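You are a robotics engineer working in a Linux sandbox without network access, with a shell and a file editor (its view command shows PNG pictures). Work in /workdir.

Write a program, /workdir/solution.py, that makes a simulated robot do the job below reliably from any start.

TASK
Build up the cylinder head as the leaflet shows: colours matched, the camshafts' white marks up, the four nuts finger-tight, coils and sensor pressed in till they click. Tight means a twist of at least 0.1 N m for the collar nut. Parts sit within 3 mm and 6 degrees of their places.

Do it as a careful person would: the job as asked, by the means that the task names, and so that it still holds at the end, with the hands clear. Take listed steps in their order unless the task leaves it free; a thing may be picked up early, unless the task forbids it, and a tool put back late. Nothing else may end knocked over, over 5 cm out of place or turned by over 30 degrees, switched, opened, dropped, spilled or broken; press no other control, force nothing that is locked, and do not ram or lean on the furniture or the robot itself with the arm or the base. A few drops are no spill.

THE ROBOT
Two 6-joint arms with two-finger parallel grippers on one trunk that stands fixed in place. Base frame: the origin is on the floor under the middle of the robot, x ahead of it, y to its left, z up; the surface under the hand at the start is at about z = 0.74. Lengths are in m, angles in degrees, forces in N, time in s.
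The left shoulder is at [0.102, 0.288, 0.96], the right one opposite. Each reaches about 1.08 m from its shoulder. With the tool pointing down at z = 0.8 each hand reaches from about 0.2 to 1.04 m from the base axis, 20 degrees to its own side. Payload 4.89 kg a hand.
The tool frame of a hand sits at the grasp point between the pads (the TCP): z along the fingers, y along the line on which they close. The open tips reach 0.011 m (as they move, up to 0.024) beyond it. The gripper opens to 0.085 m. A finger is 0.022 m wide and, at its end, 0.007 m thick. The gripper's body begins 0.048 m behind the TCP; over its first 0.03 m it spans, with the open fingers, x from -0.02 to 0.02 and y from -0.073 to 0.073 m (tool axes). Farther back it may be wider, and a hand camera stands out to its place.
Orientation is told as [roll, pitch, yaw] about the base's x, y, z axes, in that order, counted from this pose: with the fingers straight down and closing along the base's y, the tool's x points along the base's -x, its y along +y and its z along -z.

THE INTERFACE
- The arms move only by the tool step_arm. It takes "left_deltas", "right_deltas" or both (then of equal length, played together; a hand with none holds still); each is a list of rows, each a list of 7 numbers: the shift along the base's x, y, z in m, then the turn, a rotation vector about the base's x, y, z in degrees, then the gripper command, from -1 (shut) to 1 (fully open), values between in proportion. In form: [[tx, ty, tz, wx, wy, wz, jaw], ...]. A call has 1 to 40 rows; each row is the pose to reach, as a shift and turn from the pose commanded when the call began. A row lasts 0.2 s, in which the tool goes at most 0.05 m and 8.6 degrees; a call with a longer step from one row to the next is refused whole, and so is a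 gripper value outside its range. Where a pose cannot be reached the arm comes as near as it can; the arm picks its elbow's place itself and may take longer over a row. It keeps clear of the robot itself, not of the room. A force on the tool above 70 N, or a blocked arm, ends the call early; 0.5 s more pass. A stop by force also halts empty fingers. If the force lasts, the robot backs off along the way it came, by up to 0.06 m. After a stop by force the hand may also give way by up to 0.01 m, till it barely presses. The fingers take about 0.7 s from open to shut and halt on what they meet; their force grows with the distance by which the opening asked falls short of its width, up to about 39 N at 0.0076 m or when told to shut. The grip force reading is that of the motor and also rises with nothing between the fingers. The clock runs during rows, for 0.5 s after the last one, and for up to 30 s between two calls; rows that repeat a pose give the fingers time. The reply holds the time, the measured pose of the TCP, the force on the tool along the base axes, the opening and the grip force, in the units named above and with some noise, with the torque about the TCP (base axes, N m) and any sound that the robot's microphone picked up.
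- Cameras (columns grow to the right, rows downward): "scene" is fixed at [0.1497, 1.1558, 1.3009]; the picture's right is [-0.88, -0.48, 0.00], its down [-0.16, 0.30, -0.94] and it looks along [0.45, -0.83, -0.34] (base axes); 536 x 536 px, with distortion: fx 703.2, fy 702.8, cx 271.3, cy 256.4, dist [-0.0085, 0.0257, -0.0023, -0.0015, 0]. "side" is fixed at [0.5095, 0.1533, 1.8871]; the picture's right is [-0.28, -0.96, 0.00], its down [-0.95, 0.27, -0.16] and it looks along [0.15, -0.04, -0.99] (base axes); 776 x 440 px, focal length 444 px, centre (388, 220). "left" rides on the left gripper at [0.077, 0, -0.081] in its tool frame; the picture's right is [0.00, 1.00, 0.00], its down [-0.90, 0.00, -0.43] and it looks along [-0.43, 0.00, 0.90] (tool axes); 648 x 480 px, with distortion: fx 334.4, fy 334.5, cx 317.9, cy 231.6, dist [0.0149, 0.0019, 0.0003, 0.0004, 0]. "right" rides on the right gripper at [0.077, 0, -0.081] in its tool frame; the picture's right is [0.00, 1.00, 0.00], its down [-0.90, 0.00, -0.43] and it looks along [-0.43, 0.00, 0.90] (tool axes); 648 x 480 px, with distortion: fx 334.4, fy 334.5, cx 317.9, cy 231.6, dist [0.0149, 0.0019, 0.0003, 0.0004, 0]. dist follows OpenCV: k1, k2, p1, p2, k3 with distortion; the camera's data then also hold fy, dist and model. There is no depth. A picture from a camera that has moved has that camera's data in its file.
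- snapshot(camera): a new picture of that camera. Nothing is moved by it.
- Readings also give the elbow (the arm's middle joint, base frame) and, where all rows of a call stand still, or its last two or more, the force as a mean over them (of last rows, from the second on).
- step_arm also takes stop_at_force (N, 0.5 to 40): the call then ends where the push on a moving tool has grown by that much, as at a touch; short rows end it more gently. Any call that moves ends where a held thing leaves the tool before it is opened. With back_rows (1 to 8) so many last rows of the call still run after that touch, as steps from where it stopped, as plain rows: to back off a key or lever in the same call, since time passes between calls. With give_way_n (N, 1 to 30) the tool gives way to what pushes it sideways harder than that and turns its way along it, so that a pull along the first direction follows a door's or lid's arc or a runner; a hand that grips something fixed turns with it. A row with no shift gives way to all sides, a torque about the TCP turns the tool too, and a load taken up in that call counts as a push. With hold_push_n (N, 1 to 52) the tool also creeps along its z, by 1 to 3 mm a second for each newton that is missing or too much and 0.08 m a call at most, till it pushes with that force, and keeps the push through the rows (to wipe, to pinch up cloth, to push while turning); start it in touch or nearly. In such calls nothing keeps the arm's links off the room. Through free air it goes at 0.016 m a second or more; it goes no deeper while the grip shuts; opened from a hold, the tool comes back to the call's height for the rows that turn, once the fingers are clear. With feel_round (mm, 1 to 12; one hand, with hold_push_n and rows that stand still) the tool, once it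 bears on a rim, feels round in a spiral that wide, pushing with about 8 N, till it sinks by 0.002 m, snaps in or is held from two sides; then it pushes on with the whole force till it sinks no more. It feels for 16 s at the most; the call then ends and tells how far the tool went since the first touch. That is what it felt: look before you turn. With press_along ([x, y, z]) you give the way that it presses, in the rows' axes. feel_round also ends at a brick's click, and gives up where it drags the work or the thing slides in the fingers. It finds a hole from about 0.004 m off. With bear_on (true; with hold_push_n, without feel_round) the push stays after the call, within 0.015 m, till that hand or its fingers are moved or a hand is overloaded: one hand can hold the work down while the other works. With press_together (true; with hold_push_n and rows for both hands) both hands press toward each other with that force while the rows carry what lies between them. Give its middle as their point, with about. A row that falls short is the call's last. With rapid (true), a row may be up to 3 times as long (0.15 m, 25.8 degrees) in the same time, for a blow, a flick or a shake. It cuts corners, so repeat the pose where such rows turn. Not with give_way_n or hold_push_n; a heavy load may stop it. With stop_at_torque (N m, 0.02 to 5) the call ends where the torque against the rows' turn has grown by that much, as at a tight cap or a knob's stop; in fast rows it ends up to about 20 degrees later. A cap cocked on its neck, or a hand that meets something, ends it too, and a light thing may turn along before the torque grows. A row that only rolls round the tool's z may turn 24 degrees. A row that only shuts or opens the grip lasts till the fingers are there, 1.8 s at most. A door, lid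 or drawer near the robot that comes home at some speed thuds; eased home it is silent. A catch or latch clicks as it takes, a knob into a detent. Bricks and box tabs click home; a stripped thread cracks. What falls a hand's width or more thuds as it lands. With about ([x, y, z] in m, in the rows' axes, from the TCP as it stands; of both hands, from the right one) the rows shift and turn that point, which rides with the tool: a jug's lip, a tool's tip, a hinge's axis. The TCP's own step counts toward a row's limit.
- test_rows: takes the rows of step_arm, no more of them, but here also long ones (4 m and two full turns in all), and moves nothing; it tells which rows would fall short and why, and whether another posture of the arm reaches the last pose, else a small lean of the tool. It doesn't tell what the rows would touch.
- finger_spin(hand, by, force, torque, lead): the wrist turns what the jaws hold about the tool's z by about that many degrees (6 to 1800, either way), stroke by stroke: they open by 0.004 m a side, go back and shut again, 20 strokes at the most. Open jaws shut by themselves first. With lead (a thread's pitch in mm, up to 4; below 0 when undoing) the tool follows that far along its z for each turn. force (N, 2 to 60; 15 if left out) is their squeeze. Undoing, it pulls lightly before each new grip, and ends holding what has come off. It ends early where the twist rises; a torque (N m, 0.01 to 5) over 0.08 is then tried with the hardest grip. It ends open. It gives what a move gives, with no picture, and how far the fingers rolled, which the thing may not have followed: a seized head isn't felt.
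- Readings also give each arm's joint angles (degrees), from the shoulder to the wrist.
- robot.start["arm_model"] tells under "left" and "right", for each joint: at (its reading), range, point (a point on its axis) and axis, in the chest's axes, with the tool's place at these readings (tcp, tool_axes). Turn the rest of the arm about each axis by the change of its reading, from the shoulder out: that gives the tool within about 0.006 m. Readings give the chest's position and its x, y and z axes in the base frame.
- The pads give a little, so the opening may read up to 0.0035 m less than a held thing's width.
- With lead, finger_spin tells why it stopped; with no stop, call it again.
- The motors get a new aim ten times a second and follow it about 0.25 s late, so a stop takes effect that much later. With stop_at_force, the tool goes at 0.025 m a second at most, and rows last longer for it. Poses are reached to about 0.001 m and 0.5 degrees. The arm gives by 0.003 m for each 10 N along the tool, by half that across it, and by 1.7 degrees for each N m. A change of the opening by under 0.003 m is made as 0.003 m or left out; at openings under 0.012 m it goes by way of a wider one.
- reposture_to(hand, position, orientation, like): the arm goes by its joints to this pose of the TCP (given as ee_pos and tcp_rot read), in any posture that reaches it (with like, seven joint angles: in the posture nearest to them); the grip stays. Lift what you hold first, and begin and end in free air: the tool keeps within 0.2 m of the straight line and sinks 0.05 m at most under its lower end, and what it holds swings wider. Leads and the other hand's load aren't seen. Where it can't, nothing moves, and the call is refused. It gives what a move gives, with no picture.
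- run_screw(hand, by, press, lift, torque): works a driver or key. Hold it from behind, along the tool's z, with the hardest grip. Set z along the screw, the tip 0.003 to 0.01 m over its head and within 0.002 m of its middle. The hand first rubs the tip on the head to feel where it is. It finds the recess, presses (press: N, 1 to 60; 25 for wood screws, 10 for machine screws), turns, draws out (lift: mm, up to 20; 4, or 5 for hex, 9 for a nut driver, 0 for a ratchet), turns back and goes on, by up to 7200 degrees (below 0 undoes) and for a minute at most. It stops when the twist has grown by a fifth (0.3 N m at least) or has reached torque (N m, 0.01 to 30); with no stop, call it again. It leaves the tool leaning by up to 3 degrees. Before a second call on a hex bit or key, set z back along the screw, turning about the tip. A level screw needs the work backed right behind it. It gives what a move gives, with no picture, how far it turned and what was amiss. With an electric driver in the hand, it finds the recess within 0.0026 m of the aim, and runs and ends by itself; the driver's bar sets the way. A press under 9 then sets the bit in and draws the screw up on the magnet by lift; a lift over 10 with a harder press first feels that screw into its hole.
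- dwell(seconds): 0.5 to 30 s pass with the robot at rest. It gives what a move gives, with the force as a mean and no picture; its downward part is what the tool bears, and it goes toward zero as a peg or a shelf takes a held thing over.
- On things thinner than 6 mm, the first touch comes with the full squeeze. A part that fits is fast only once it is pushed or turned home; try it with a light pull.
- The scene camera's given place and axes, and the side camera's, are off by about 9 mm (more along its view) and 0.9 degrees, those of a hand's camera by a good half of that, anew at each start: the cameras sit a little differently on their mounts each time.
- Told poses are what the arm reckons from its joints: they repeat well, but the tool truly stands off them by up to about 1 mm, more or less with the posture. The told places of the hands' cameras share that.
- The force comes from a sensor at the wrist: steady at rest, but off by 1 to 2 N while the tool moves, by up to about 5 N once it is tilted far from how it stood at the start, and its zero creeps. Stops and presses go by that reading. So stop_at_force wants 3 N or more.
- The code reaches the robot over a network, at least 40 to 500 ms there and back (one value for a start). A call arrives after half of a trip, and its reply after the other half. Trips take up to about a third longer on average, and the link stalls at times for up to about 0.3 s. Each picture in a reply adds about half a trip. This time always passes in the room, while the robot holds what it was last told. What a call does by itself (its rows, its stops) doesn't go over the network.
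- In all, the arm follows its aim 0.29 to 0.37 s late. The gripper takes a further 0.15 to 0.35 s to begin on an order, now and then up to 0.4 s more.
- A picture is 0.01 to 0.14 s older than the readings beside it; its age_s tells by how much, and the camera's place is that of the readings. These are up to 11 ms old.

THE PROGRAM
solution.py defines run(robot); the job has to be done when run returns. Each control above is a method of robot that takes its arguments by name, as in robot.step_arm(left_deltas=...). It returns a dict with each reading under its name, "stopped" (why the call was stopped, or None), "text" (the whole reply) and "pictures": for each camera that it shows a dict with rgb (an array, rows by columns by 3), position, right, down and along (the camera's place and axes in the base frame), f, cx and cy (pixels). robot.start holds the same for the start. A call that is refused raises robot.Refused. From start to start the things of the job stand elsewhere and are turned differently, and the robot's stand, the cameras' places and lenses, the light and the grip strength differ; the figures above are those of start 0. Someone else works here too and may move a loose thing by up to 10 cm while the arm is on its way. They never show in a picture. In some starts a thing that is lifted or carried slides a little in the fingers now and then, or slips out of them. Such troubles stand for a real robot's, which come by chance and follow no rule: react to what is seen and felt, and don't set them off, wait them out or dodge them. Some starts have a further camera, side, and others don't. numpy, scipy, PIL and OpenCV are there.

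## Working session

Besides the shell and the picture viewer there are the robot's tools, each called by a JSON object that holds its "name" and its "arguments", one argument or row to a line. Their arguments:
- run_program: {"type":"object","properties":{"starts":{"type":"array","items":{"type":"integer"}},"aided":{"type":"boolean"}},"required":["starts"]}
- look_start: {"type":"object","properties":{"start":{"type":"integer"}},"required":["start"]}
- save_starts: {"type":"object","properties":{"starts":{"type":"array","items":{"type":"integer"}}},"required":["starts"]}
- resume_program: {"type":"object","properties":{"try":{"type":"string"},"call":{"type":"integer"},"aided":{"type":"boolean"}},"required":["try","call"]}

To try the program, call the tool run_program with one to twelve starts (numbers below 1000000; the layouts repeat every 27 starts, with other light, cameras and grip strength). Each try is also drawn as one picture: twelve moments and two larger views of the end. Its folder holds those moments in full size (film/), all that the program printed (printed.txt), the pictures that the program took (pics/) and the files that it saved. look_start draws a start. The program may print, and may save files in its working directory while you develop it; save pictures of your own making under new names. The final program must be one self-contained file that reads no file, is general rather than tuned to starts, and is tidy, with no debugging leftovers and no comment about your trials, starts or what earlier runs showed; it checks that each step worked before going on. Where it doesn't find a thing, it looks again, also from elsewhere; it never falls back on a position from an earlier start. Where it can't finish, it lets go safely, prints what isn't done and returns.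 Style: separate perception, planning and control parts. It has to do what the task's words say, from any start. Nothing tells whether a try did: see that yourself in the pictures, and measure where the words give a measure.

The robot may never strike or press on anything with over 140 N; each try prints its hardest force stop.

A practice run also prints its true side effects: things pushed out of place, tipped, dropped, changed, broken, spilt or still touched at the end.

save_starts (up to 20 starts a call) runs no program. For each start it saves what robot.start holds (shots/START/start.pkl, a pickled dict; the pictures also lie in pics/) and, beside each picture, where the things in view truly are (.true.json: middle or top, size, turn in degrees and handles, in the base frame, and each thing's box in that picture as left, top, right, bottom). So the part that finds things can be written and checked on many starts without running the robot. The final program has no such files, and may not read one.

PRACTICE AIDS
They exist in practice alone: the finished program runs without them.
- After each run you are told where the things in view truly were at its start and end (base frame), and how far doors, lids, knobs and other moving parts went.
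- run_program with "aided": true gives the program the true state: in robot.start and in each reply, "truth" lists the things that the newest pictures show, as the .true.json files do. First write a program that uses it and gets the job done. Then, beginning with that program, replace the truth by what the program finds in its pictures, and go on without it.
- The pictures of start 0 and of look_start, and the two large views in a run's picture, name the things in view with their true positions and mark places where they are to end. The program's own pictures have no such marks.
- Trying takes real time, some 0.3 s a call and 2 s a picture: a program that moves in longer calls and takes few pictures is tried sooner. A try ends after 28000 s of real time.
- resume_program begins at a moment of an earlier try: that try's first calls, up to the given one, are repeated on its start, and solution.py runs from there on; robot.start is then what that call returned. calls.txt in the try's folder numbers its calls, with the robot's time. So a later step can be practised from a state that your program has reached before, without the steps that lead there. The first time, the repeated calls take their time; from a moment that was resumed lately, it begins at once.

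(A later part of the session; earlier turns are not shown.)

```bash
cd /workdir && cat src/36_finding.py src/37_fallen.py src/38_scene.py
```

```text
class Thing:
    """One thing in the scene. A part that has a seat sits in the head, and is finished once nothing is left to do on it."""

    def __init__(self, kind, T, quality=1.0):
        self.kind, self.pose, self.quality, self.seat, self.finished = kind, T, quality, None, False

    @property
    def solids(self):
        return moved(self.kind.solids, self.pose)

    @property
    def middle(self):
        return place(self.pose, self.kind.middle)

    def overlaps(self, other):
        if np.linalg.norm(self.middle - other.middle) > self.kind.radius + other.kind.radius:
            return False
        return any(solid.distance(np.array([core.frame[:3, 3] for core in b.solids])).min() < -1.5 * MM
                   for a, b in ((self, other), (other, self)) for solid in a.solids)


def solids_of(things):
    return [solid for thing in things for solid in thing.solids]


def free_moves(T, centre):
    """The poses that lie shifted from T and turned about a point of the thing, along and about the base's axes."""
    pivot = pose(place(T, centre))
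    rest = inverse(pivot) @ T
    return lambda x: pivot @ small_move(x) @ rest


def reaches_for(views, point, slack):
    """Search widths in pixels, narrowing from this slack."""
    first = np.clip(slack / min(view.pixel_size(point) for view in views), 2.0, 16.0)
    return np.geomspace(first, 2.0, 2 + int(np.log(first / 2) / 0.5))


def refit(kind, T, views, others, slack=4 * MM, sway=None):
    """A thing's pose, fitted anew from about T."""
    sway = kind.sway if sway is None else sway
    side = 2 * slack / MM
    spread = (side, side, sway, sway, sway, np.degrees(2 * slack / kind.radius))
    return Fit(views, kind, free_moves(T, kind.middle), spread, reaches_for(views, T[:3, 3], slack), others)


def likeliest(kind, fits):
    """The thing that the best of these fits stands for."""
    fit = max(fits, key=lambda fit: fit.merit * (1.0 if kind.lies_as_usual(fit.pose) else 0.8))
    return Thing(kind, fit.pose, fit.support / (fit.count + 10))


def zone_points(head, step):
    """Points on the bench all over the zone round the head."""
    return place(head, grid(*(np.arange(low + step / 2, high, step) for low, high in ZONE), [-DECK_HEIGHT]) * MM)


class Survey:
    """Finds things on the bench in a set of views. things are those whose places are known."""

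    def __init__(self, views, head, things):
        self.views, self.head, self.level = views, head, head[2, 3] - DECK_HEIGHT * MM
        self.things, self.known, self.tints, self.open = [], moved(HEAD.solids, head), {}, {}
        for view in views:
            self.tints[view] = tint_masks(view.rgb, (view.eye[2] - self.level) / view.focal[0])
            self.open[view] = ~view.covered(view.screens + self.known, 1.5 * MM)
            self.open[view][[0, -1]] = self.open[view][:, [0, -1]] = False
        self.add(things)

    def add(self, things):
        self.things += things
        self.known += solids_of(things)
        for view in self.views:
            self.open[view] &= ~view.covered(solids_of(things), 1.5 * MM)

    def missing(self, kind):
        return kind.count - sum(thing.kind is kind for thing in self.things)

    def complete(self):
        """The known things and all others that the views show."""
        if self.missing(LEAFLET):
            self.find_leaflet()
        candidates = self.tinted_parts()
        self.accept(candidates, 0.5)
        self.accept([thing for thing in candidates if thing.kind in CAMSHAFTS.values()], 0.38)
        for kind in (BLOCK, CRADLE):
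            if self.missing(kind):
                self.find_wooden(kind)
        self.accept(self.left_overs(), 0.58)
        return self.things

    def accept(self, candidates, least):
        """Takes on the best candidates that get in nothing's way."""
        for thing in sorted(candidates, key=lambda thing: -thing.quality):
            if thing.quality > least and self.missing(thing.kind) and self.has_room_for(thing):
                self.add([thing])

    def has_room_for(self, thing):
        middle = place(inverse(self.head), thing.middle)
        return (place(thing.pose, thing.kind.skin)[:, 2].min() > self.level - 12 * MM and not any(map(thing.overlaps, self.things))
                and all(solid.distance(middle) > -5 * MM for solid in HEAD.solids))

    def seeing(self, point):
        return [view for view in self.views if view.shows(point[None], self.known, -30)[0]]

    def votes(self, tint, points, views):
        """Whether the views show the tint at these points, from -1 to 1; 0 where none shows the point."""
        votes, voters = 0.0, 0.0
        for view in views:
            cells = view.cells(view.project(points))
            voters = voters + self.open[view][cells]
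            votes = votes + self.open[view][cells] * (2.0 * self.tints[view][tint][cells] - 1)
        return votes / np.maximum(voters, 1)

    def tint_scores(self, kind, poses, views):
        """How well the tints at a kind's spots agree with each of these poses, from -1 to 1."""
        total = sum(weight * self.votes(tint, place(poses, points), views).mean(1) for tint, points, weight in kind.spots)
        return total / sum(abs(weight) for _, _, weight in kind.spots)

    def in_zone(self, points):
        local = place(inverse(self.head), points)[..., :2] / MM
        return ((local > ZONE[:, 0]) & (local < ZONE[:, 1])).all(-1)

    def sweep(self, kind, places, yaws):
        """Finds a large thing by trying it at all these places and headings."""
        poses = pose(places[:, None], turn(EZ, yaws)[None]).reshape(-1, 4, 4)
        scores = np.concatenate([self.tint_scores(kind, batch, self.views)
                                 for batch in np.array_split(poses, len(poses) // 2000 + 1)])

        def fitted(T):
            fit = refit(kind, T, self.views, self.known, 8 * MM)
            return Thing(kind, fit.pose, fit.quality * self.tint_scores(kind, fit.pose[None], self.views)[0])

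        found = []
        while len(found) < 5 and scores.max() > 0.25:
            best = poses[np.argmax(scores)]
            scores[(np.linalg.norm(poses[:, :3, 3] - best[:3, 3], axis=1) < 0.03 * (1 + len(found)))] = -1
            found.append(fitted(best))
        if found:
            best = max(found, key=lambda thing: thing.quality)
            found += [fitted(best.pose @ pose(0.015 * way)) for way in (EX, -EX, EY, -EY)]
            self.add([thing for thing in [max(found, key=lambda thing: thing.quality)] if thing.quality > 0.22])

    def find_leaflet(self):
        places = place(self.head, grid(range(-210, 211, 14), range(100, 440, 12), [-DECK_HEIGHT]) * MM)
        self.sweep(LEAFLET, places, heading(self.head[:3, 0]) + np.arange(-28, 29, 4.0))

    def find_wooden(self, kind):
        places = zone_points(self.head, 11)
        near = places[:, None] + grid([-22, 0, 22], [-22, 0, 22], [kind.mark[2] / MM]) * MM
        places = places[self.votes("wood", near, self.views).mean(1) > -0.4]
        if len(places):
            self.sweep(kind, places, np.arange(0, 180, 7.5))

    def seeds(self, view, mask, least, most):
        """The middles of the mask's blobs that measure between these areas in square mm."""
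        size = (view.eye[2] - self.level) / view.focal[0]
        mask = cv2.morphologyEx(np.uint8(mask & self.open[view]), cv2.MORPH_CLOSE, disc(6 * MM / size))
        found = []
        for pixels in blobs(mask, 4):
            area = len(pixels) * (view.pixel_size(view.on_level(pixels.mean(0), self.level)) / MM) ** 2
            if least < area < most:
                found.append(pixels.mean(0))
        return found

    def guesses(self, kind, view, pixel, mark, rests):
        """The likeliest poses of a thing whose mark shows at this pixel."""
        for rest in rests:
            height = place(rest, mark)[2]
            point = view.on_level(pixel, self.level + height)
            if not self.in_zone(point):
                continue
            yaws = np.arange(0.0, 360.0, 4.0)
            poses = pose(point, turn(EZ, yaws)) @ pose(R=rest[:3, :3]) @ pose(-mark)
            if abs(rest[2, 2]) > 0.9 and kind is not BRIDGE:
                yield from poses[[0, 7]] if kind is NUT else poses[:1]
            elif not kind.spots:
                yield from poses[::10]
            else:
                scores = self.tint_scores(kind, poses, [view])
                scores = (np.roll(scores, 1) + 2 * scores + np.roll(scores, -1)) / 4
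                peaks = np.flatnonzero((scores >= np.roll(scores, 1)) & (scores > np.roll(scores, -1))
                                       & (scores > max(scores.max() - 0.4, 0.25)))
                yield from poses[peaks[np.argsort(-scores[peaks])[:3]]]

    def attempt(self, kind, view, pixel, mark, rests):
        """The best fit, if any, of a kind to a blob, checked in all views."""
        fits = [refit(kind, T, [view], self.known) for T in self.guesses(kind, view, pixel, mark, rests)]
        fits = sorted((fit for fit in fits if fit.quality > 0.3 and fit.count > 15), key=lambda fit: -fit.support)[:3]
        fits = [refit(kind, fit.pose, [view] + [v for v in self.seeing(place(fit.pose, kind.middle)) if v is not view],
                      self.known, max(3, kind.sway) * MM) for fit in fits]
        return [likeliest(kind, fits)] if fits else []

    def tinted_parts(self):
        """Candidates for the missing parts, resting as usual, at the blobs of their tints."""
        candidates = []
        for view in self.views:
            for tint, least, most in SEED_AREAS:
                kinds = [kind for kind in PARTS if kind.tint == tint and self.missing(kind)]
                for pixel in self.seeds(view, self.tints[view][tint], least, most) if kinds else ():
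                    sure = solids_of(thing for thing in candidates if thing.quality > 0.62)
                    if not hidden(view.eye, view.on_level(pixel, self.level)[None], sure).any():
                        candidates += [thing for kind in kinds
                                       for thing in self.attempt(kind, view, pixel, kind.mark, kind.rests[:kind.usual])]
        return candidates

    def left_overs(self):
        """Candidates for the missing small parts, resting in any way, on whatever else is not bench."""
        kinds, candidates = [kind for kind in PARTS if self.missing(kind) and kind.radius < 0.07], []
        for view in self.views if kinds else ():
            left_over = cv2.morphologyEx(np.uint8(~self.tints[view]["bench"] & self.open[view]), cv2.MORPH_OPEN, disc(3))
            for pixel in self.seeds(view, left_over > 0, 60, 4500):
                candidates += [thing for kind in kinds for thing in self.attempt(kind, view, pixel, kind.middle, kind.rests)]
        return candidates

    def bench(self):
        """The outline of what the views show of the bench within the zone."""
        points = zone_points(self.head, 10)
        near = points[:, None] + grid([-4, 4], [-4, 4], [0]) * MM
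        green = (self.votes("bench", near, self.views) > 0.5).all(1).reshape(-1, round(np.ptp(ZONE[0]) / 10))
        green = cv2.morphologyEx(np.uint8(green), cv2.MORPH_OPEN, np.ones((3, 3), np.uint8))
        return cv2.convexHull(np.float32(points[green.ravel() > 0, :2]))


SEED_AREAS = (("blue", 30, 900), ("red", 30, 900), ("green", 60, 900), ("brass", 15, 500), ("hole", 12, 130))


def sphere_points(count):
    heights = np.linspace(-1, 1, 2 * count + 1)[1::2]
    angles = np.arange(count) * np.pi * (3 - np.sqrt(5))
    return np.stack([np.cos(angles) * np.sqrt(1 - heights ** 2), np.sin(angles) * np.sqrt(1 - heights ** 2), heights], -1)


SIGHTS = sphere_points(160)


@lru_cache(maxsize=None)
def silhouettes(kind):
    """For each of the SIGHTS, points on a kind's outlines, and points a little farther along them."""
    result = []
    for eye in kind.middle + 0.3 * SIGHTS:
        points, tangents, _, _ = outline_points(kind.outlines, eye)
        seen = np.flatnonzero(~hidden(eye, points, kind.solids, -0.3 * MM))
        seen = seen[np.linspace(0, len(seen) - 1, 32).astype(int)]
        result.append(np.concatenate([points[seen], points[seen] + MM * tangents[seen]]))
    return np.array(result)


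class EdgeMap:
    """How much more than elsewhere a view shows edges of each direction round each pixel."""

    BINS = 8

    def __init__(self, view, tolerance):
        image = np.sqrt(view.rgb + 10)
        across, down = (cv2.Sobel(image, -1, dx, 1 - dx, scale=0.25) for dx in (1, 0))
        slopes = np.array([np.linalg.norm(down * np.cos(a) - across * np.sin(a), axis=-1)
                           for a in np.arange(self.BINS) * np.pi / self.BINS], np.float32)
        edges = np.clip((slopes - 0.15) / 0.6, 0, 1) * (slopes > 0.9 * slopes.max(0)) * ~view.covered(view.screens, MM)
        near = [cv2.GaussianBlur(cv2.dilate(edge, disc(tolerance)), (0, 0), tolerance / 2) for edge in edges]
        self.view, self.maps = view, np.array([edge - 0.7 * cv2.GaussianBlur(edge, (0, 0), 4 * tolerance) for edge in near])
        self.maps[:, [0, -1]] = self.maps[:, :, [0, -1]] = 0

    def scores(self, kind, poses):
        """How well the edges agree with a part at each of these poses."""
        eyes = np.einsum("ni,nij->nj", self.view.eye - poses[:, :3, 3], poses[:, :3, :3]) - kind.middle
        pixels = self.view.project(place(poses, silhouettes(kind)[np.argmax(eyes @ SIGHTS.T, axis=1)]))
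        pixels, onward = np.split(pixels, 2, axis=1)
        bins = np.round(heading(onward - pixels) * self.BINS / 180).astype(int) % self.BINS
        return self.maps[(bins, *self.view.cells(pixels))].mean(1)


class Dragnet:
    """Finds a part however it has come to rest, by trying it out on whatever is not bare bench."""

    RADIUS = 0.16

    def __init__(self, survey, near, allowed):
        self.survey, self.near, step, radius = survey, near, 4 * MM, self.RADIUS
        self.views = sorted(survey.views, key=lambda view: not view.shows(near[None], (), 40)[0])[:8]
        self.edges = [EdgeMap(view, 2.5 * MM / view.pixel_size(near)) for view in self.views]
        self.relief = Relief(survey.known, near - radius - 0.12, near + radius + 0.12, step, -2 * MM)
        self.relief.heights = np.maximum(self.relief.heights + 2 * MM, survey.level)
        marks = np.arange(-radius, radius, step)
        places = near * [1, 1, 0] + grid(marks, marks, [0])
        self.places = places[(np.linalg.norm(places - near * [1, 1, 0], axis=1) < radius) & allowed(places)]
        self.places = self.places[self.relief.under(self.places) < survey.level + 0.13]

    def tinted(self, tint, points, grow=0.0):
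        """In how many views the tint shows within a distance of each point; for a negative one, all round it."""
        count = 0
        for view in self.views:
            mask = np.uint8(self.survey.tints[view][tint] & ~view.covered(view.screens))
            kernel = disc(2 * abs(grow) / view.pixel_size(self.near))
            mask = (cv2.dilate if grow > 0 else cv2.erode)(mask, kernel)
            mask[[0, -1]] = mask[:, [0, -1]] = 0
            count = count + mask[view.cells(view.project(points))]
        return count

    def resting_poses(self, kind):
        """The poses in which the part could lie: in any way if it is short, else tipped as its supports make it."""
        columns = self.places[:, None] + (self.relief.under(self.places)[:, None, None] + np.arange(5, 50, 8)[:, None] * MM) * EZ
        possible = self.tinted("bench", columns, -3 * MM) == 0
        banded = kind.tint != "hole" and kind.radius > 0.022
        if banded:
            possible &= self.tinted(kind.tint, columns, np.linalg.norm(kind.mark - kind.middle) + 8 * MM) > 0
        places, shape = self.places[possible.any(1)], kind.skin - kind.middle
        step = np.degrees(5 * MM / kind.radius)
        lying, poses = swing(kind.axis, EX), []
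        for yaw in np.arange(0, 180 if kind is BRIDGE else 360, step) if len(places) else ():
            tilts = np.linspace(-90, 90, 9) if kind.radius < 0.03 else np.linspace(-16, 16, 33) * min(step * 0.75, 4)
            turns = turn(EZ, yaw) @ turn(EY, tilts) @ lying
            heights = np.array([self.relief.bearing(places, shape @ R.T) for R in turns])
            lowest = heights <= heights.min(0) + (9 * MM if kind.radius < 0.03 else 1e-6)
            chosen, spots = np.nonzero(lowest)
            if kind.radius < 0.03:
                heights = np.minimum(heights, heights.min(0) + 2 * MM)
            poses.append(pose(places[spots] + heights[lowest][:, None] * EZ - turns[chosen] @ kind.middle, turns[chosen]))
        poses = np.concatenate(poses + [np.zeros((0, 4, 4))])
        spine = kind.middle + np.outer([-0.7, 0, 0.7], kind.axis) * np.abs(shape @ kind.axis).max()
        poses = poses[(self.tinted("bench", place(poses, spine), -3 * MM) == 0).all(1)]
        return poses[self.tinted(kind.tint, place(poses, kind.mark[None])[:, 0], 4 * MM) > 0] if banded else poses

    def candidates(self, kind, further=()):
        """The best fits of a part, from the most promising of its resting poses and from some further ones."""
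        poses = self.resting_poses(kind)
        scores = np.concatenate([sum(edges.scores(kind, batch) for edges in self.edges)
                                 for batch in np.array_split(poses, len(poses) // 4000 + 1)])
        ends = place(poses, kind.middle + np.outer([-1, 1], kind.axis) * kind.radius)
        starts = [T for T in further if np.linalg.norm(T[:2, 3] - self.near[:2]) < 2 * self.RADIUS]
        while len(starts) < 24 + len(further) and scores.max(initial=0) > 0:
            starts.append(poses[np.argmax(scores)])
            scores[np.linalg.norm(ends - ends[np.argmax(scores)], axis=-1).max(1) < 9 * MM] = 0
        fits = sorted(self.fitted(kind, starts), key=lambda fit: -fit.merit)[:4]
        fits = self.fitted(kind, [T for fit in fits for T in (fit.pose, *kind.mistakable(fit.pose))])
        self.fits, self.count = fits, len(poses)  #dev
        return [likeliest(kind, fits)] if fits else []

    def fitted(self, kind, starts):
        fits = [refit(kind, T, self.views, self.survey.known, 4 * MM, 6.0) for T in starts]
        return [fit for fit in fits if self.survey.has_room_for(Thing(kind, fit.pose))]


class Scene:
    """What is known of the bench: the head's pose and all things."""

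    def __init__(self, head):
        self.head, self.things, self.bench = head, [], None

    @property
    def level(self):
        return self.head[2, 3] - DECK_HEIGHT * MM

    def solids(self, *without):
        return moved(HEAD.solids, self.head) + solids_of(thing for thing in self.things if thing not in without)

    def obstacles(self, *without):
        """The solids, the bench, and walls round the zone, since nothing is known of what lies beyond."""
        (left, right), (_, back), height = ZONE[0], ZONE[1], (-400, 215)
        bounds = [box((-2000, 2000), (-2000, 2000), (-400, -DECK_HEIGHT)), box((-2000, 2000), (back, 2000), height),
                  box((-2000, left), (-200, back), height), box((right, 2000), (-200, back), height)]
        return moved(bounds, self.head) + self.solids(*without)

    def loose(self, kind):
        return [thing for thing in self.things if thing.kind is kind and thing.seat is None]

    def missing(self, kind):
        return kind.count - sum(thing.kind is kind for thing in self.things)

    def search(self, views):
        """Adds the missing things that the views show lying on the bench."""
        survey = Survey(views, self.head, self.things)
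        for thing in survey.complete()[len(self.things):]:
            self.add(thing, views)
        if self.bench is None:
            self.bench = survey.bench()

    def add(self, thing, views):
        if thing.kind in CAMSHAFTS.values():
            thing.pose = with_marks(thing.kind, thing.pose, views, self.solids())
        self.things.append(thing)
        for seat in SEATS:
            if seat.kind is thing.kind and not self.part_in(seat) and seat.holds(inverse(self.head) @ thing.pose):
                thing.seat = seat

    def part_in(self, seat):
        return next((thing for thing in self.things if thing.seat is seat), None)

    def fallen(self, kind, views, centres):
        """The likeliest candidates for a missing part, lying in any way round these points."""
        survey = Survey(views, self.head, self.things)
        starts = [thing.pose for thing in survey.tinted_parts() + survey.left_overs() if thing.kind is kind and thing.quality > 0.4]
        starts += [self.head @ T for seat in SEATS if not self.part_in(seat) for T in seat.pockets(kind)]
        found = [thing for near in centres
                 for thing in Dragnet(survey, near, lambda places: self.to_edge(places) > -0.02).candidates(kind, starts)]
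        return sorted(found, key=lambda thing: -thing.quality)

    def track(self, thing, views, slack=4 * MM, sway=None):
        """Fits a thing anew. Tells whether it is still about where it was."""
        others = self.solids(thing)
        fit = refit(thing.kind, thing.pose, views, others, slack, sway)
        log('      track', thing.kind.name, len(views), round(fit.quality, 2), fit.count, fit.x)  #dev
        if fit.support < 12 or fit.quality < 0.45:
            return False
        thing.pose = fit.pose
        if thing.kind in CAMSHAFTS.values():
            thing.pose = with_marks(thing.kind, thing.pose, views, others)
        return True

    def forget_gone(self, views):
        """Forgets the loose things in whose places the views show the bare bench, and gives them."""
        bare = [tint_masks(view.rgb, 1.0)["bench"] for view in views]
        gone = []
        for thing in self.things:
            if thing.seat is None and thing.kind is not LEAFLET:
                shown = np.concatenate([mask[view.covered(thing.solids, -2 * MM) & ~view.covered(view.screens, MM)]
                                        for view, mask in zip(views, bare)])
                if len(shown) > 60 and shown.mean() > 0.5 and refit(thing.kind, thing.pose, views, self.solids(thing)).quality < 0.45:
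                    gone.append(thing)
        self.things = [thing for thing in self.things if thing not in gone]
        return gone

    def sits(self, thing, views):
        """Whether the views show a part in its seat, and the right way up. Takes a camshaft's roll anew."""
        kind, others = thing.kind, self.solids(thing)
        fit, *wrong = (Fit(views, kind, free_moves(T, kind.middle), (1.5, 1.5, 1.0, 2, 2, 1), (4, 3, 2), others)
                       for T in (thing.pose, *kind.mistakable(thing.pose)))
        log('      sits', thing.seat.name, len(views), round(fit.quality, 2), fit.count, round(fit.merit), [round(w.merit) for w in wrong], fit.x)  #dev
        if fit.quality < 0.35 or max(other.merit for other in wrong) > 1.2 * fit.merit + 3:
            return False
        if kind in CAMSHAFTS.values():
            thing.pose = with_marks(kind, thing.pose, views, others)
        return thing.seat.holds(inverse(self.head) @ fit.pose)

    def head_in(self, view, others):
        """The head's pose as this view has it, which also takes out the arm's own errors."""
        fit = Fit([view], HEAD, free_moves(self.head, np.zeros(3)), (2, 2, 0.5, 0.15, 0.15, 0.3), (4, 3, 2), others)
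        return fit.pose if fit.support > 50 and fit.quality > 0.4 else self.head

    def to_edge(self, points):
        """How far inside the bench's outline these points lie."""
        corners = self.bench[:, 0]
        inwards = unit(np.roll(corners, -1, axis=0) - corners)[:, ::-1] * [-1, 1]
        return dot(points[..., None, :2] - corners, inwards).min(-1)

    def free_spots(self, margin):
        """Points on the bench that lie at least this far from its edges and from everything on it."""
        points = zone_points(self.head, 20)
        points = points[self.to_edge(points) > margin]
        room = np.min([solid.distance(points + 0.01 * EZ) for solid in self.solids()], axis=0)
        return points[room > margin]


def with_marks(kind, T, views, others):
    """A camshaft's pose, rolled about its axis to where its white marks show."""
    rolls = np.arange(-180.0, 180.0, 3.0)
    poses = T @ pose(R=turn(EZ, rolls))
    along = grid([9.6], [0], range(-10, 11, 4)) * MM
    scores, counts = np.zeros(len(rolls)), np.zeros(len(rolls))
    for view in views:
        points = place(poses, along)
        shown = view.shows(points, others) & (dot(unit(view.eye - points), poses[:, None, :3, 0]) > 0.3)
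        colours = view.sample(view.project(points))
        scores += np.sum(shown * colours.min(-1) / (colours.max(-1) + 10), axis=1)
        counts += shown.sum(1)
    whiteness = np.where(counts > 2, scores / np.maximum(counts, 1), 0.0)
    whiteness = np.mean([np.roll(whiteness, shift) for shift in range(-3, 4)], axis=0)
    if whiteness.max() < 0.62:
        return poses[np.argmin(np.mean([np.roll(counts, shift) for shift in range(-25, 26)], axis=0))] if counts.any() else T
    start, marks = poses[np.argmax(whiteness)], Model(kind.solids, kind.marks)
    return Fit(views, marks, lambda x: start @ pose(R=turn(EZ, x[0])), (10,), (3, 2), others).pose


def held_pose(kind, hold, view):
    """The tool's pose in the frame of the part that it holds, fitted from about hold; None if the part doesn't show."""
    pads = pose((fingertip(0.025) - 6 * MM) * EZ)

    def fitted(slid, spread):
        return Fit([view], kind, lambda x: view.tool @ pads @ small_move(slid + x) @ inverse(pads) @ inverse(hold), spread, (6, 4, 3, 2))

    fit = fitted(np.zeros(6), (1.0, 0.3, 0.8, 0.4, 2.0, 0.4))
    log('in hand', fit.x, 'q', round(fit.quality, 2), fit.count, round(fit.merit))  #dev
    slid = max((fitted(np.array([x, 0, z, 0, angle, 0]), (2.0, 0.4, 4.0, 1.0, 8.0, 1.0))
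                for x, z, angle in product((-5, 0, 5), (-4, 0, 4, 9), (-12, 0, 12))), key=lambda fit: fit.merit)
    if slid.merit > 1.25 * fit.merit + 2 or not np.less(apart(inverse(fit.pose) @ view.tool, hold), (1.8 * MM, 3.5)).all():
        D = inverse(pads) @ inverse(view.tool) @ slid.pose @ hold @ pads; log('SLID', D[:3, 3] * 1000, turn_vector(D[:3, :3]), round(slid.quality, 2), slid.count, round(slid.merit))  #dev
        fit = slid
    return inverse(fit.pose) @ view.tool if fit.quality > 0.33 else None
```

```bash
cd /workdir && cat src/50_kinematics.py src/52_collision.py src/53_carrying.py src/54_views.py
```

```text
class Kinematics:
    """Closed-form inverse kinematics of one arm, with the elbow up."""

    JOINTS = [0, 1, 3, 4, 5, 6]

    def __init__(self, start, side):
        model = start["arm_model"][side]
        chest = pose(start["chest position"], np.array(start["chest axes"]).T)
        points = place(chest, np.array(model["point"])[self.JOINTS])
        axes = np.array(model["axis"])[self.JOINTS] @ chest[:3, :3].T
        tool = chest @ pose(model["tcp"], np.array(model["tool_axes"]).T)
        across, along_tool = axes[1], tool[:3, 2]
        flat = points - np.outer(points @ across, across)
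        self.shoulder = points[0]
        self.limits = np.array(model["range"])[self.JOINTS]
        self.upper = np.linalg.norm(flat[2] - flat[1])
        self.fore = np.linalg.norm(flat[3] - flat[2])
        self.tool_length = (tool[:3, 3] - points[4]) @ along_tool
        wrist = tool[:3, 3] - self.tool_length * along_tool
        self.offset = (wrist - self.shoulder) @ across
        self.wrist_link = np.linalg.norm(wrist - points[4])
        self.branch = np.sign(np.cross(along_tool, across) @ (wrist - points[4]))
        self.signs = np.sign([axes[0][2], 1.0, axes[2] @ across, axes[3] @ across,
                              axes[4] @ (wrist - points[4]), axes[5] @ along_tool])
        self.zero = np.array(model["at"])[self.JOINTS] - self.signs * self._angles(tool)[0]

    def _angles(self, T):
        along_tool = T[..., :3, 2]
        wrist = T[..., :3, 3] - self.tool_length * along_tool
        out = wrist - self.shoulder
        radius = np.maximum(np.hypot(out[..., 0], out[..., 1]), abs(self.offset) + MM)
        azimuth = np.arctan2(out[..., 1], out[..., 0]) - np.arcsin(self.offset / radius)
        ahead = np.stack([np.cos(azimuth), np.sin(azimuth), 0 * azimuth], -1)
        across = np.cross(EZ, ahead)
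        link = self.branch * unit(np.cross(along_tool, across))
        end = out - self.wrist_link * link
        x, z = dot(end, ahead), end[..., 2]
        span = np.hypot(x, z)
        bend = np.arccos(np.clip((span ** 2 - self.upper ** 2 - self.fore ** 2) / (2 * self.upper * self.fore), -1, 1))
        upper = np.arctan2(x, z) - np.arctan2(self.fore * np.sin(bend), self.upper + self.fore * np.cos(bend))
        link_pitch = np.arctan2(-link[..., 2], dot(link, ahead)) + np.pi / 2
        angles = np.stack([np.degrees(azimuth), np.degrees(upper), np.degrees(bend), np.degrees(link_pitch - upper - bend),
                           signed_angle(across, along_tool, link), signed_angle(link, T[..., :3, 0], along_tool)], -1)
        elbow = self.shoulder + self.upper * (np.sin(upper)[..., None] * ahead + np.cos(upper)[..., None] * EZ)
        fore_end = self.shoulder + x[..., None] * ahead + z[..., None] * EZ
        return angles, self.upper + self.fore - span, np.stack([elbow, fore_end, self.shoulder + end, wrist], -2)

    def solve(self, T):
        """Joint angles, the reach to spare, and the points elbow, forearm's end, first and second wrist."""
        angles, spare, points = self._angles(T)
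        joints = self.zero + self.signs * angles
        joints[..., 5] = wrap(joints[..., 5])
        return joints, spare, points


class Body:
    """Clusters of surface points that ride with the tool, each with the gap it wants to keep."""

    CLUSTER = 16

    def __init__(self, groups):
        clusters, gaps = [], []
        for solids, step, gap in groups:
            pending = [solid.skin(step) for solid in solids]
            while pending:
                points = pending.pop()
                if len(points) > self.CLUSTER:
                    order = np.argsort(points[:, np.argmax(np.ptp(points, axis=0))], kind="stable")
                    pending += np.array_split(points[order], 2)
                else:
                    clusters.append(np.resize(points, (self.CLUSTER, 3)))
                    gaps.append(gap)
        self.points, self.gaps = np.array(clusters), np.array(gaps)
        self.centres = self.points.mean(1)
        self.radii = np.linalg.norm(self.points - self.centres[:, None], axis=-1).max(1)

    def clearance(self, poses, obstacles, cap=8 * MM):
        """For each tool pose, the room left beyond the wanted gaps, told up to cap."""
        result = np.full(len(poses), cap)
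        centres = place(poses, self.centres)
        margins = self.radii + self.gaps + cap
        for obstacle, near in neighbours(centres, margins, obstacles):
            rows, clusters = np.nonzero((obstacle.distance(centres[:, near]) < margins[near]) & (result > -5 * MM)[:, None])
            distances = obstacle.distance(place(poses[rows], self.points[near[clusters]]))
            np.minimum.at(result, rows, distances.min(-1, initial=1.0) - self.gaps[near[clusters]])
        return result


def neighbours(tracks, margins, obstacles):
    """Each obstacle that may come within the margins of some tracks (poses x tracks x 3), with those tracks."""
    low, high = tracks.min(0, initial=9.0) - margins[:, None], tracks.max(0, initial=-9.0) + margins[:, None]
    bounds = np.array([obstacle.bounds for obstacle in obstacles]).reshape(-1, 2, 3)
    near = ((bounds[:, None, 0] < high) & (bounds[:, None, 1] > low)).all(-1)
    return [(obstacles[i], np.flatnonzero(near[i])) for i in np.flatnonzero(near.any(1))]


@lru_cache(maxsize=64)
def hand_body(opening, load=(), load_gap=0.0):
    tips, links, body = hand_solids(opening)
    return Body([(tips, 4.5 * MM, 0.8 * MM), (links, 8 * MM, 2.5 * MM), (body, 11 * MM, 5 * MM),
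                 (load, 7 * MM, load_gap)])


def lean_and_spin(R):
    """A tool orientation as its lean from straight down (a rotation vector) and its spin about the vertical."""
    lean = swing(-EZ, R[:3, 2])
    return turn_vector(lean), heading((lean.T @ R[:3, :3] @ TOOL_DOWN)[:, 0])


def tool_rotation(lean, spin):
    return Rotation.from_rotvec(lean, degrees=True).as_matrix() @ turn(EZ, spin) @ TOOL_DOWN


def glide(A, B, long_way=False, step=0.04, turn_step=7.0):
    """Poses from A (left out) to B along a straight line, starting and ending gently."""
    (lean_a, spin_a), (lean_b, spin_b) = lean_and_spin(A), lean_and_spin(B)
    spin = wrap(spin_b - spin_a)
    spin -= 360.0 * np.sign(spin) * long_way
    rows = max(np.linalg.norm(B[:3, 3] - A[:3, 3]) / step,
               np.hypot(np.linalg.norm(lean_b - lean_a), 1.15 * spin) / turn_step)
    speeds = np.ones(1) if rows < 0.3 else np.r_[0.5, np.ones(int(np.ceil(rows)) - 1), 0.5]
    share = np.cumsum(speeds)[:, None] / speeds.sum()
    return pose(A[:3, 3] + share * (B[:3, 3] - A[:3, 3]),
                tool_rotation(lean_a + share * (lean_b - lean_a), spin_a + share[:, 0] * spin))


class Planner:
    """Finds poses and ways that one arm can take among the obstacles."""

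    WRIST_RADIUS = 0.075

    def __init__(self, kinematics):
        self.kinematics = kinematics

    def reaches(self, poses, spare=6 * MM, margin=4.0):
        joints, left, _ = self.kinematics.solve(poses)
        limits = self.kinematics.limits
        inside = ((joints > limits[:, 0] + margin) & (joints < limits[:, 1] - margin)).all(-1)
        return inside & (left > spare) & (left < 0.56) & (np.abs(joints[..., 4] - 90) < 66)

    def clearance(self, poses, body, obstacles, cap=8 * MM):
        """Room round the hand, its load and the wrist at each pose."""
        joints = self.kinematics.solve(poses)[2]
        links = np.concatenate([joints, (joints[:, 1:] + joints[:, :-1]) / 2], axis=1)
        result = body.clearance(poses, obstacles, cap)
        for obstacle, near in neighbours(links, np.full(links.shape[1], self.WRIST_RADIUS + cap), obstacles):
            result = np.minimum(result, obstacle.distance(links[:, near]).min(-1) - self.WRIST_RADIUS)
        return result

    def drawn_in(self, poses, spare=12 * MM):
        """The poses, drawn towards the shoulder where they lie out of reach."""
        for _ in range(3):
            lack = np.maximum(spare - self.kinematics.solve(poses)[1], 0.0)
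            inward = unit((self.kinematics.shoulder - poses[..., :3, 3]) * [1, 1, 0])
            poses = shifted(poses, 1.1 * lack[..., None] * inward)
        return poses

    def leg(self, A, B):
        """A straight way from A to B on which the wrist turns the way that its stop allows, or None."""
        spare = min(12 * MM, *self.kinematics.solve(np.array([A, B]))[1])
        for long_way in (False, True):
            poses = self.drawn_in(glide(A, B, long_way), spare)
            joints = self.kinematics.solve(np.concatenate([A[None], poses]))[0]
            if np.abs(np.diff(joints, axis=0)).max() < 60 and np.abs(joints[:, 5]).max() < 174.5:
                return poses
        return None

    def column(self, T, height):
        """Poses from T up to this height, as straight up as the reach allows."""
        if height < T[2, 3] + MM:
            return T[None]
        spare = min(12 * MM, self.kinematics.solve(T)[1])
        return np.concatenate([T[None], self.drawn_in(glide(T, shifted(T, (height - T[2, 3]) * EZ)), spare)])

    def keeps_clear(self, poses, body, obstacles, room):
        """Whether a way leaves this much room, or near its ends as much as there is."""
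        poses = halved(halved(poses))
        clearances = self.clearance(poses, body, obstacles, 0.02)
        gone = np.linalg.norm(poses[:, None, :3, 3] - poses[[0, -1], :3, 3], axis=-1)
        wanted = np.min(clearances[[0, -1]] - 1.5 * MM + np.maximum(gone - 0.04, 0) / 6, axis=1)
        return (clearances >= np.minimum(wanted, room)).all()

    def way(self, A, B, body, obstacles):
        """The lowest way from A to B that keeps clear, going up, across and down if need be; or None."""
        low, high = sorted([A[2, 3], B[2, 3]])
        for room, height in product((0.012, 0.0), (low, *np.arange(high, max(low + 0.4, high + 0.1), 0.035))):
            up, down = self.column(A, height), self.column(B, height)
            across = self.leg(up[-1], down[-1])
            if across is not None:
                poses = np.concatenate([up, across, down[-2::-1]]) if len(down) > 1 else np.concatenate([up, across])
                if self.keeps_clear(poses, body, obstacles, room):
                    return poses[1:]
        return None


def halved(poses):
    """A way with a further pose in the middle of each step."""
    middles = (poses[1:] + poses[:-1]) / 2
    middles[:, :3, :3] = Rotation.from_matrix(middles[:, :3, :3]).as_matrix()
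    result = np.empty((2 * len(poses) - 1, 4, 4))
    result[::2], result[1::2] = poses, middles
    return result


def carrying_turns(A, B, long_way):
    """Tool orientations from A's to B's that turn the load about the vertical and tip it no more than needed."""
    tip = swing(A[:3, :3] @ B[2, :3], EZ)
    yaw = heading(B[:3, :3] @ A[:3, :3].T @ tip.T @ EX)
    yaw -= 360.0 * np.sign(yaw) * long_way
    shares = np.linspace(0, 1, int(np.hypot(yaw, np.linalg.norm(turn_vector(tip))) / 10) + 2)
    return turn(EZ, shares * yaw) @ Rotation.from_rotvec(np.outer(shares, turn_vector(tip)), degrees=True).as_matrix() @ A[:3, :3]


def cheapest_path(heights, risks, wrists, first, last, step):
    """The cheapest path between two nodes of a lattice of orientations and places, as indices; or None."""
    nodes = np.arange(heights.size).reshape(heights.shape)
    edges = []
    for turning, x, y in product((0, 1), (-1, 0, 1), (-1, 0, 1)):
        a = nodes[:len(nodes) - turning, 1:-1, 1:-1].ravel()
        b = a + (turning * nodes.shape[1] + x) * nodes.shape[2] + y
        length = step * np.linalg.norm([turning, x, y]) + np.abs(heights.take(a) - heights.take(b)) + 1e-6
        cost = length * (risks.take(a) + risks.take(b))
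        edges.append(np.array([cost, a, b])[:, np.isfinite(cost) & (np.abs(wrists.take(a) - wrists.take(b)) < 60)])
    cost, a, b = np.concatenate(edges, axis=1)
    graph = csr_matrix((cost, (a.astype(int), b.astype(int))), shape=(nodes.size,) * 2)
    _, before = dijkstra(graph, indices=nodes[first], return_predecessors=True)
    path = [nodes[last]]
    while before[path[-1]] >= 0:
        path.append(before[path[-1]])
    return np.unravel_index(path[::-1], nodes.shape) if len(path) > 1 else None


def low_way(arm, A, B, thing, hold, scene, obstacles):
    """A way to carry a part from tool pose A to B close over the bench, so that it can't fall far; or None."""
    step, gap, body = 10 * MM, 10 * MM, arm.body()
    middle = place(inverse(hold), thing.kind.middle)
    shape, load = body.points.reshape(-1, 3) - middle, place(inverse(hold), thing.kind.skin) - middle
    ends = np.array([place(A, middle), place(B, middle)])
    low, high = ends.min(0) - 0.16, ends.max(0) + 0.16
    places = np.stack(np.meshgrid(*(np.arange(low[i], high[i], step) for i in (0, 1)), [0.0], indexing="ij"), -1)[:, :, 0]
    first, last = (tuple(np.round((end - low)[:2] / step).astype(int)) for end in ends)
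    relief = Relief(scene.obstacles(thing), low - 0.15, high + 0.15, step / 2, gap)
    ground = Relief(scene.obstacles(thing), low, high, step / 2).under(places)
    clutter = 4.0 * (maximum_filter(ground, 3) > scene.level + 3 * MM)
    brink = 1 + np.exp(np.clip(0.09 - scene.to_edge(places), -1, 0.12) / 0.03)
    for long_way in (False, True):
        turns = carrying_turns(A, B, long_way)
        heights = np.array([relief.bearing(places, shape @ R.T) for R in turns]) + MM
        falls = heights + (turns[:, 2] @ load.T).min(1)[:, None, None] - minimum_filter(ground, 3)
        poses = pose(places + heights[..., None] * EZ - (turns @ middle)[:, None, None], turns[:, None, None])
        usable = arm.planner.reaches(poses, 2 * MM, 1.0)
        usable[0][first] = usable[-1][last] = True
        risks = np.where(usable, 1 + clutter + brink * falls / 0.015, np.inf)
        path = cheapest_path(heights, risks, arm.kinematics.solve(poses)[0][..., 5], (0, *first), (-1, *last), step)
        if path is not None:
            points = uniform_filter1d(places[path[1:]], 3, axis=0, mode="nearest")
            points[[0, -1]] = ends
            points[:, 2] = maximum_filter(heights[path], 3)
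            points[[0, -1], 2] = np.maximum(points[[0, -1], 2], ends[:, 2])
            stops = np.concatenate([A[None], pose(points - turns[path[0]] @ middle, turns[path[0]]), B[None]])
            way = arm.planner.drawn_in(in_rows(stops, 0.016, 7.0), MM)
            if arm.planner.keeps_clear(np.concatenate([A[None], way]), body, obstacles, 0.0):
                return way
    return None


def in_rows(stops, step, turn_step):
    """A way through these poses, the first left out, in even rows of at most this length and turn."""
    sizes = [max(np.divide(apart(a, b), (step, turn_step))) + 1e-6 for a, b in zip(stops, stops[1:])]
    marks = np.r_[0, np.cumsum(sizes)]
    rows = np.interp(np.linspace(0, marks[-1], int(marks[-1]) + 2)[1:], marks, np.arange(len(stops)))
    return np.array([between(stops[i], stops[i + 1], row - i) for row in rows for i in [min(int(row), len(stops) - 2)]])


def orientations(leans, spin_step=20):
    """Tool orientations with each of these leans, in eight directions, and with spins all round."""
    vectors = [lean * turn(EZ, way) @ EX for lean in leans for way in range(0, 360, 45 if lean else 360)]
    spins = np.arange(-180.0, 180.0, spin_step)
    return tool_rotation(np.repeat(vectors, len(spins), axis=0), np.tile(spins, len(vectors)))


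VIEW_TURNS = orientations((0, 14, 28, 42))
VIEW_AIM = unit([0.0, -0.12, 1.0])


def best_view(arm, target, distances, obstacles, slant=10.0, wrist=None, avoid=()):
    """The tool pose from which the arm's camera best sees the target, and its cost; or None.

    slant is the wanted angle of the view from the vertical, wrist the wanted angle of the last
    joint, and avoid lists camera places that the view should differ from.
    """
    turns = np.tile(VIEW_TURNS, (len(distances), 1, 1))
    distance = np.repeat(distances, len(VIEW_TURNS))
    sight = turns @ arm.mount[:3, :3] @ VIEW_AIM
    eyes = target - sight * distance[:, None]
    poses = pose(eyes - turns @ arm.mount[:3, 3], turns)
    wrists = arm.kinematics.solve(poses)[0][:, 5]
    wanted = arm.wrist if wrist is None else wrist
    cost = (np.abs(angle_between(sight, -EZ) - slant) / 10 + angle_between(turns[:, :, 2], -EZ) / 40
            + np.abs(wrists - wanted) / (120 if wrist is None else 15) + np.abs(distance - distances[0]) / 0.04)
    for eye in avoid:
        cost += np.maximum(30 - angle_between(sight, target - eye), 0) / 4
    order = np.argsort(cost)
    order = order[arm.planner.reaches(poses[order], 15 * MM)]
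    body = arm.body()
    for batch in np.array_split(order, len(order) // 40 + 1):
        for i in batch[arm.planner.clearance(poses[batch], body, obstacles, 0.02) > 0.012] if len(batch) else ():
            if not hidden(eyes[i], (target - 0.02 * sight[i])[None], [s for s in obstacles if s.distance(target) > 0]).any():
                return poses[i], cost[i]
    return None
```

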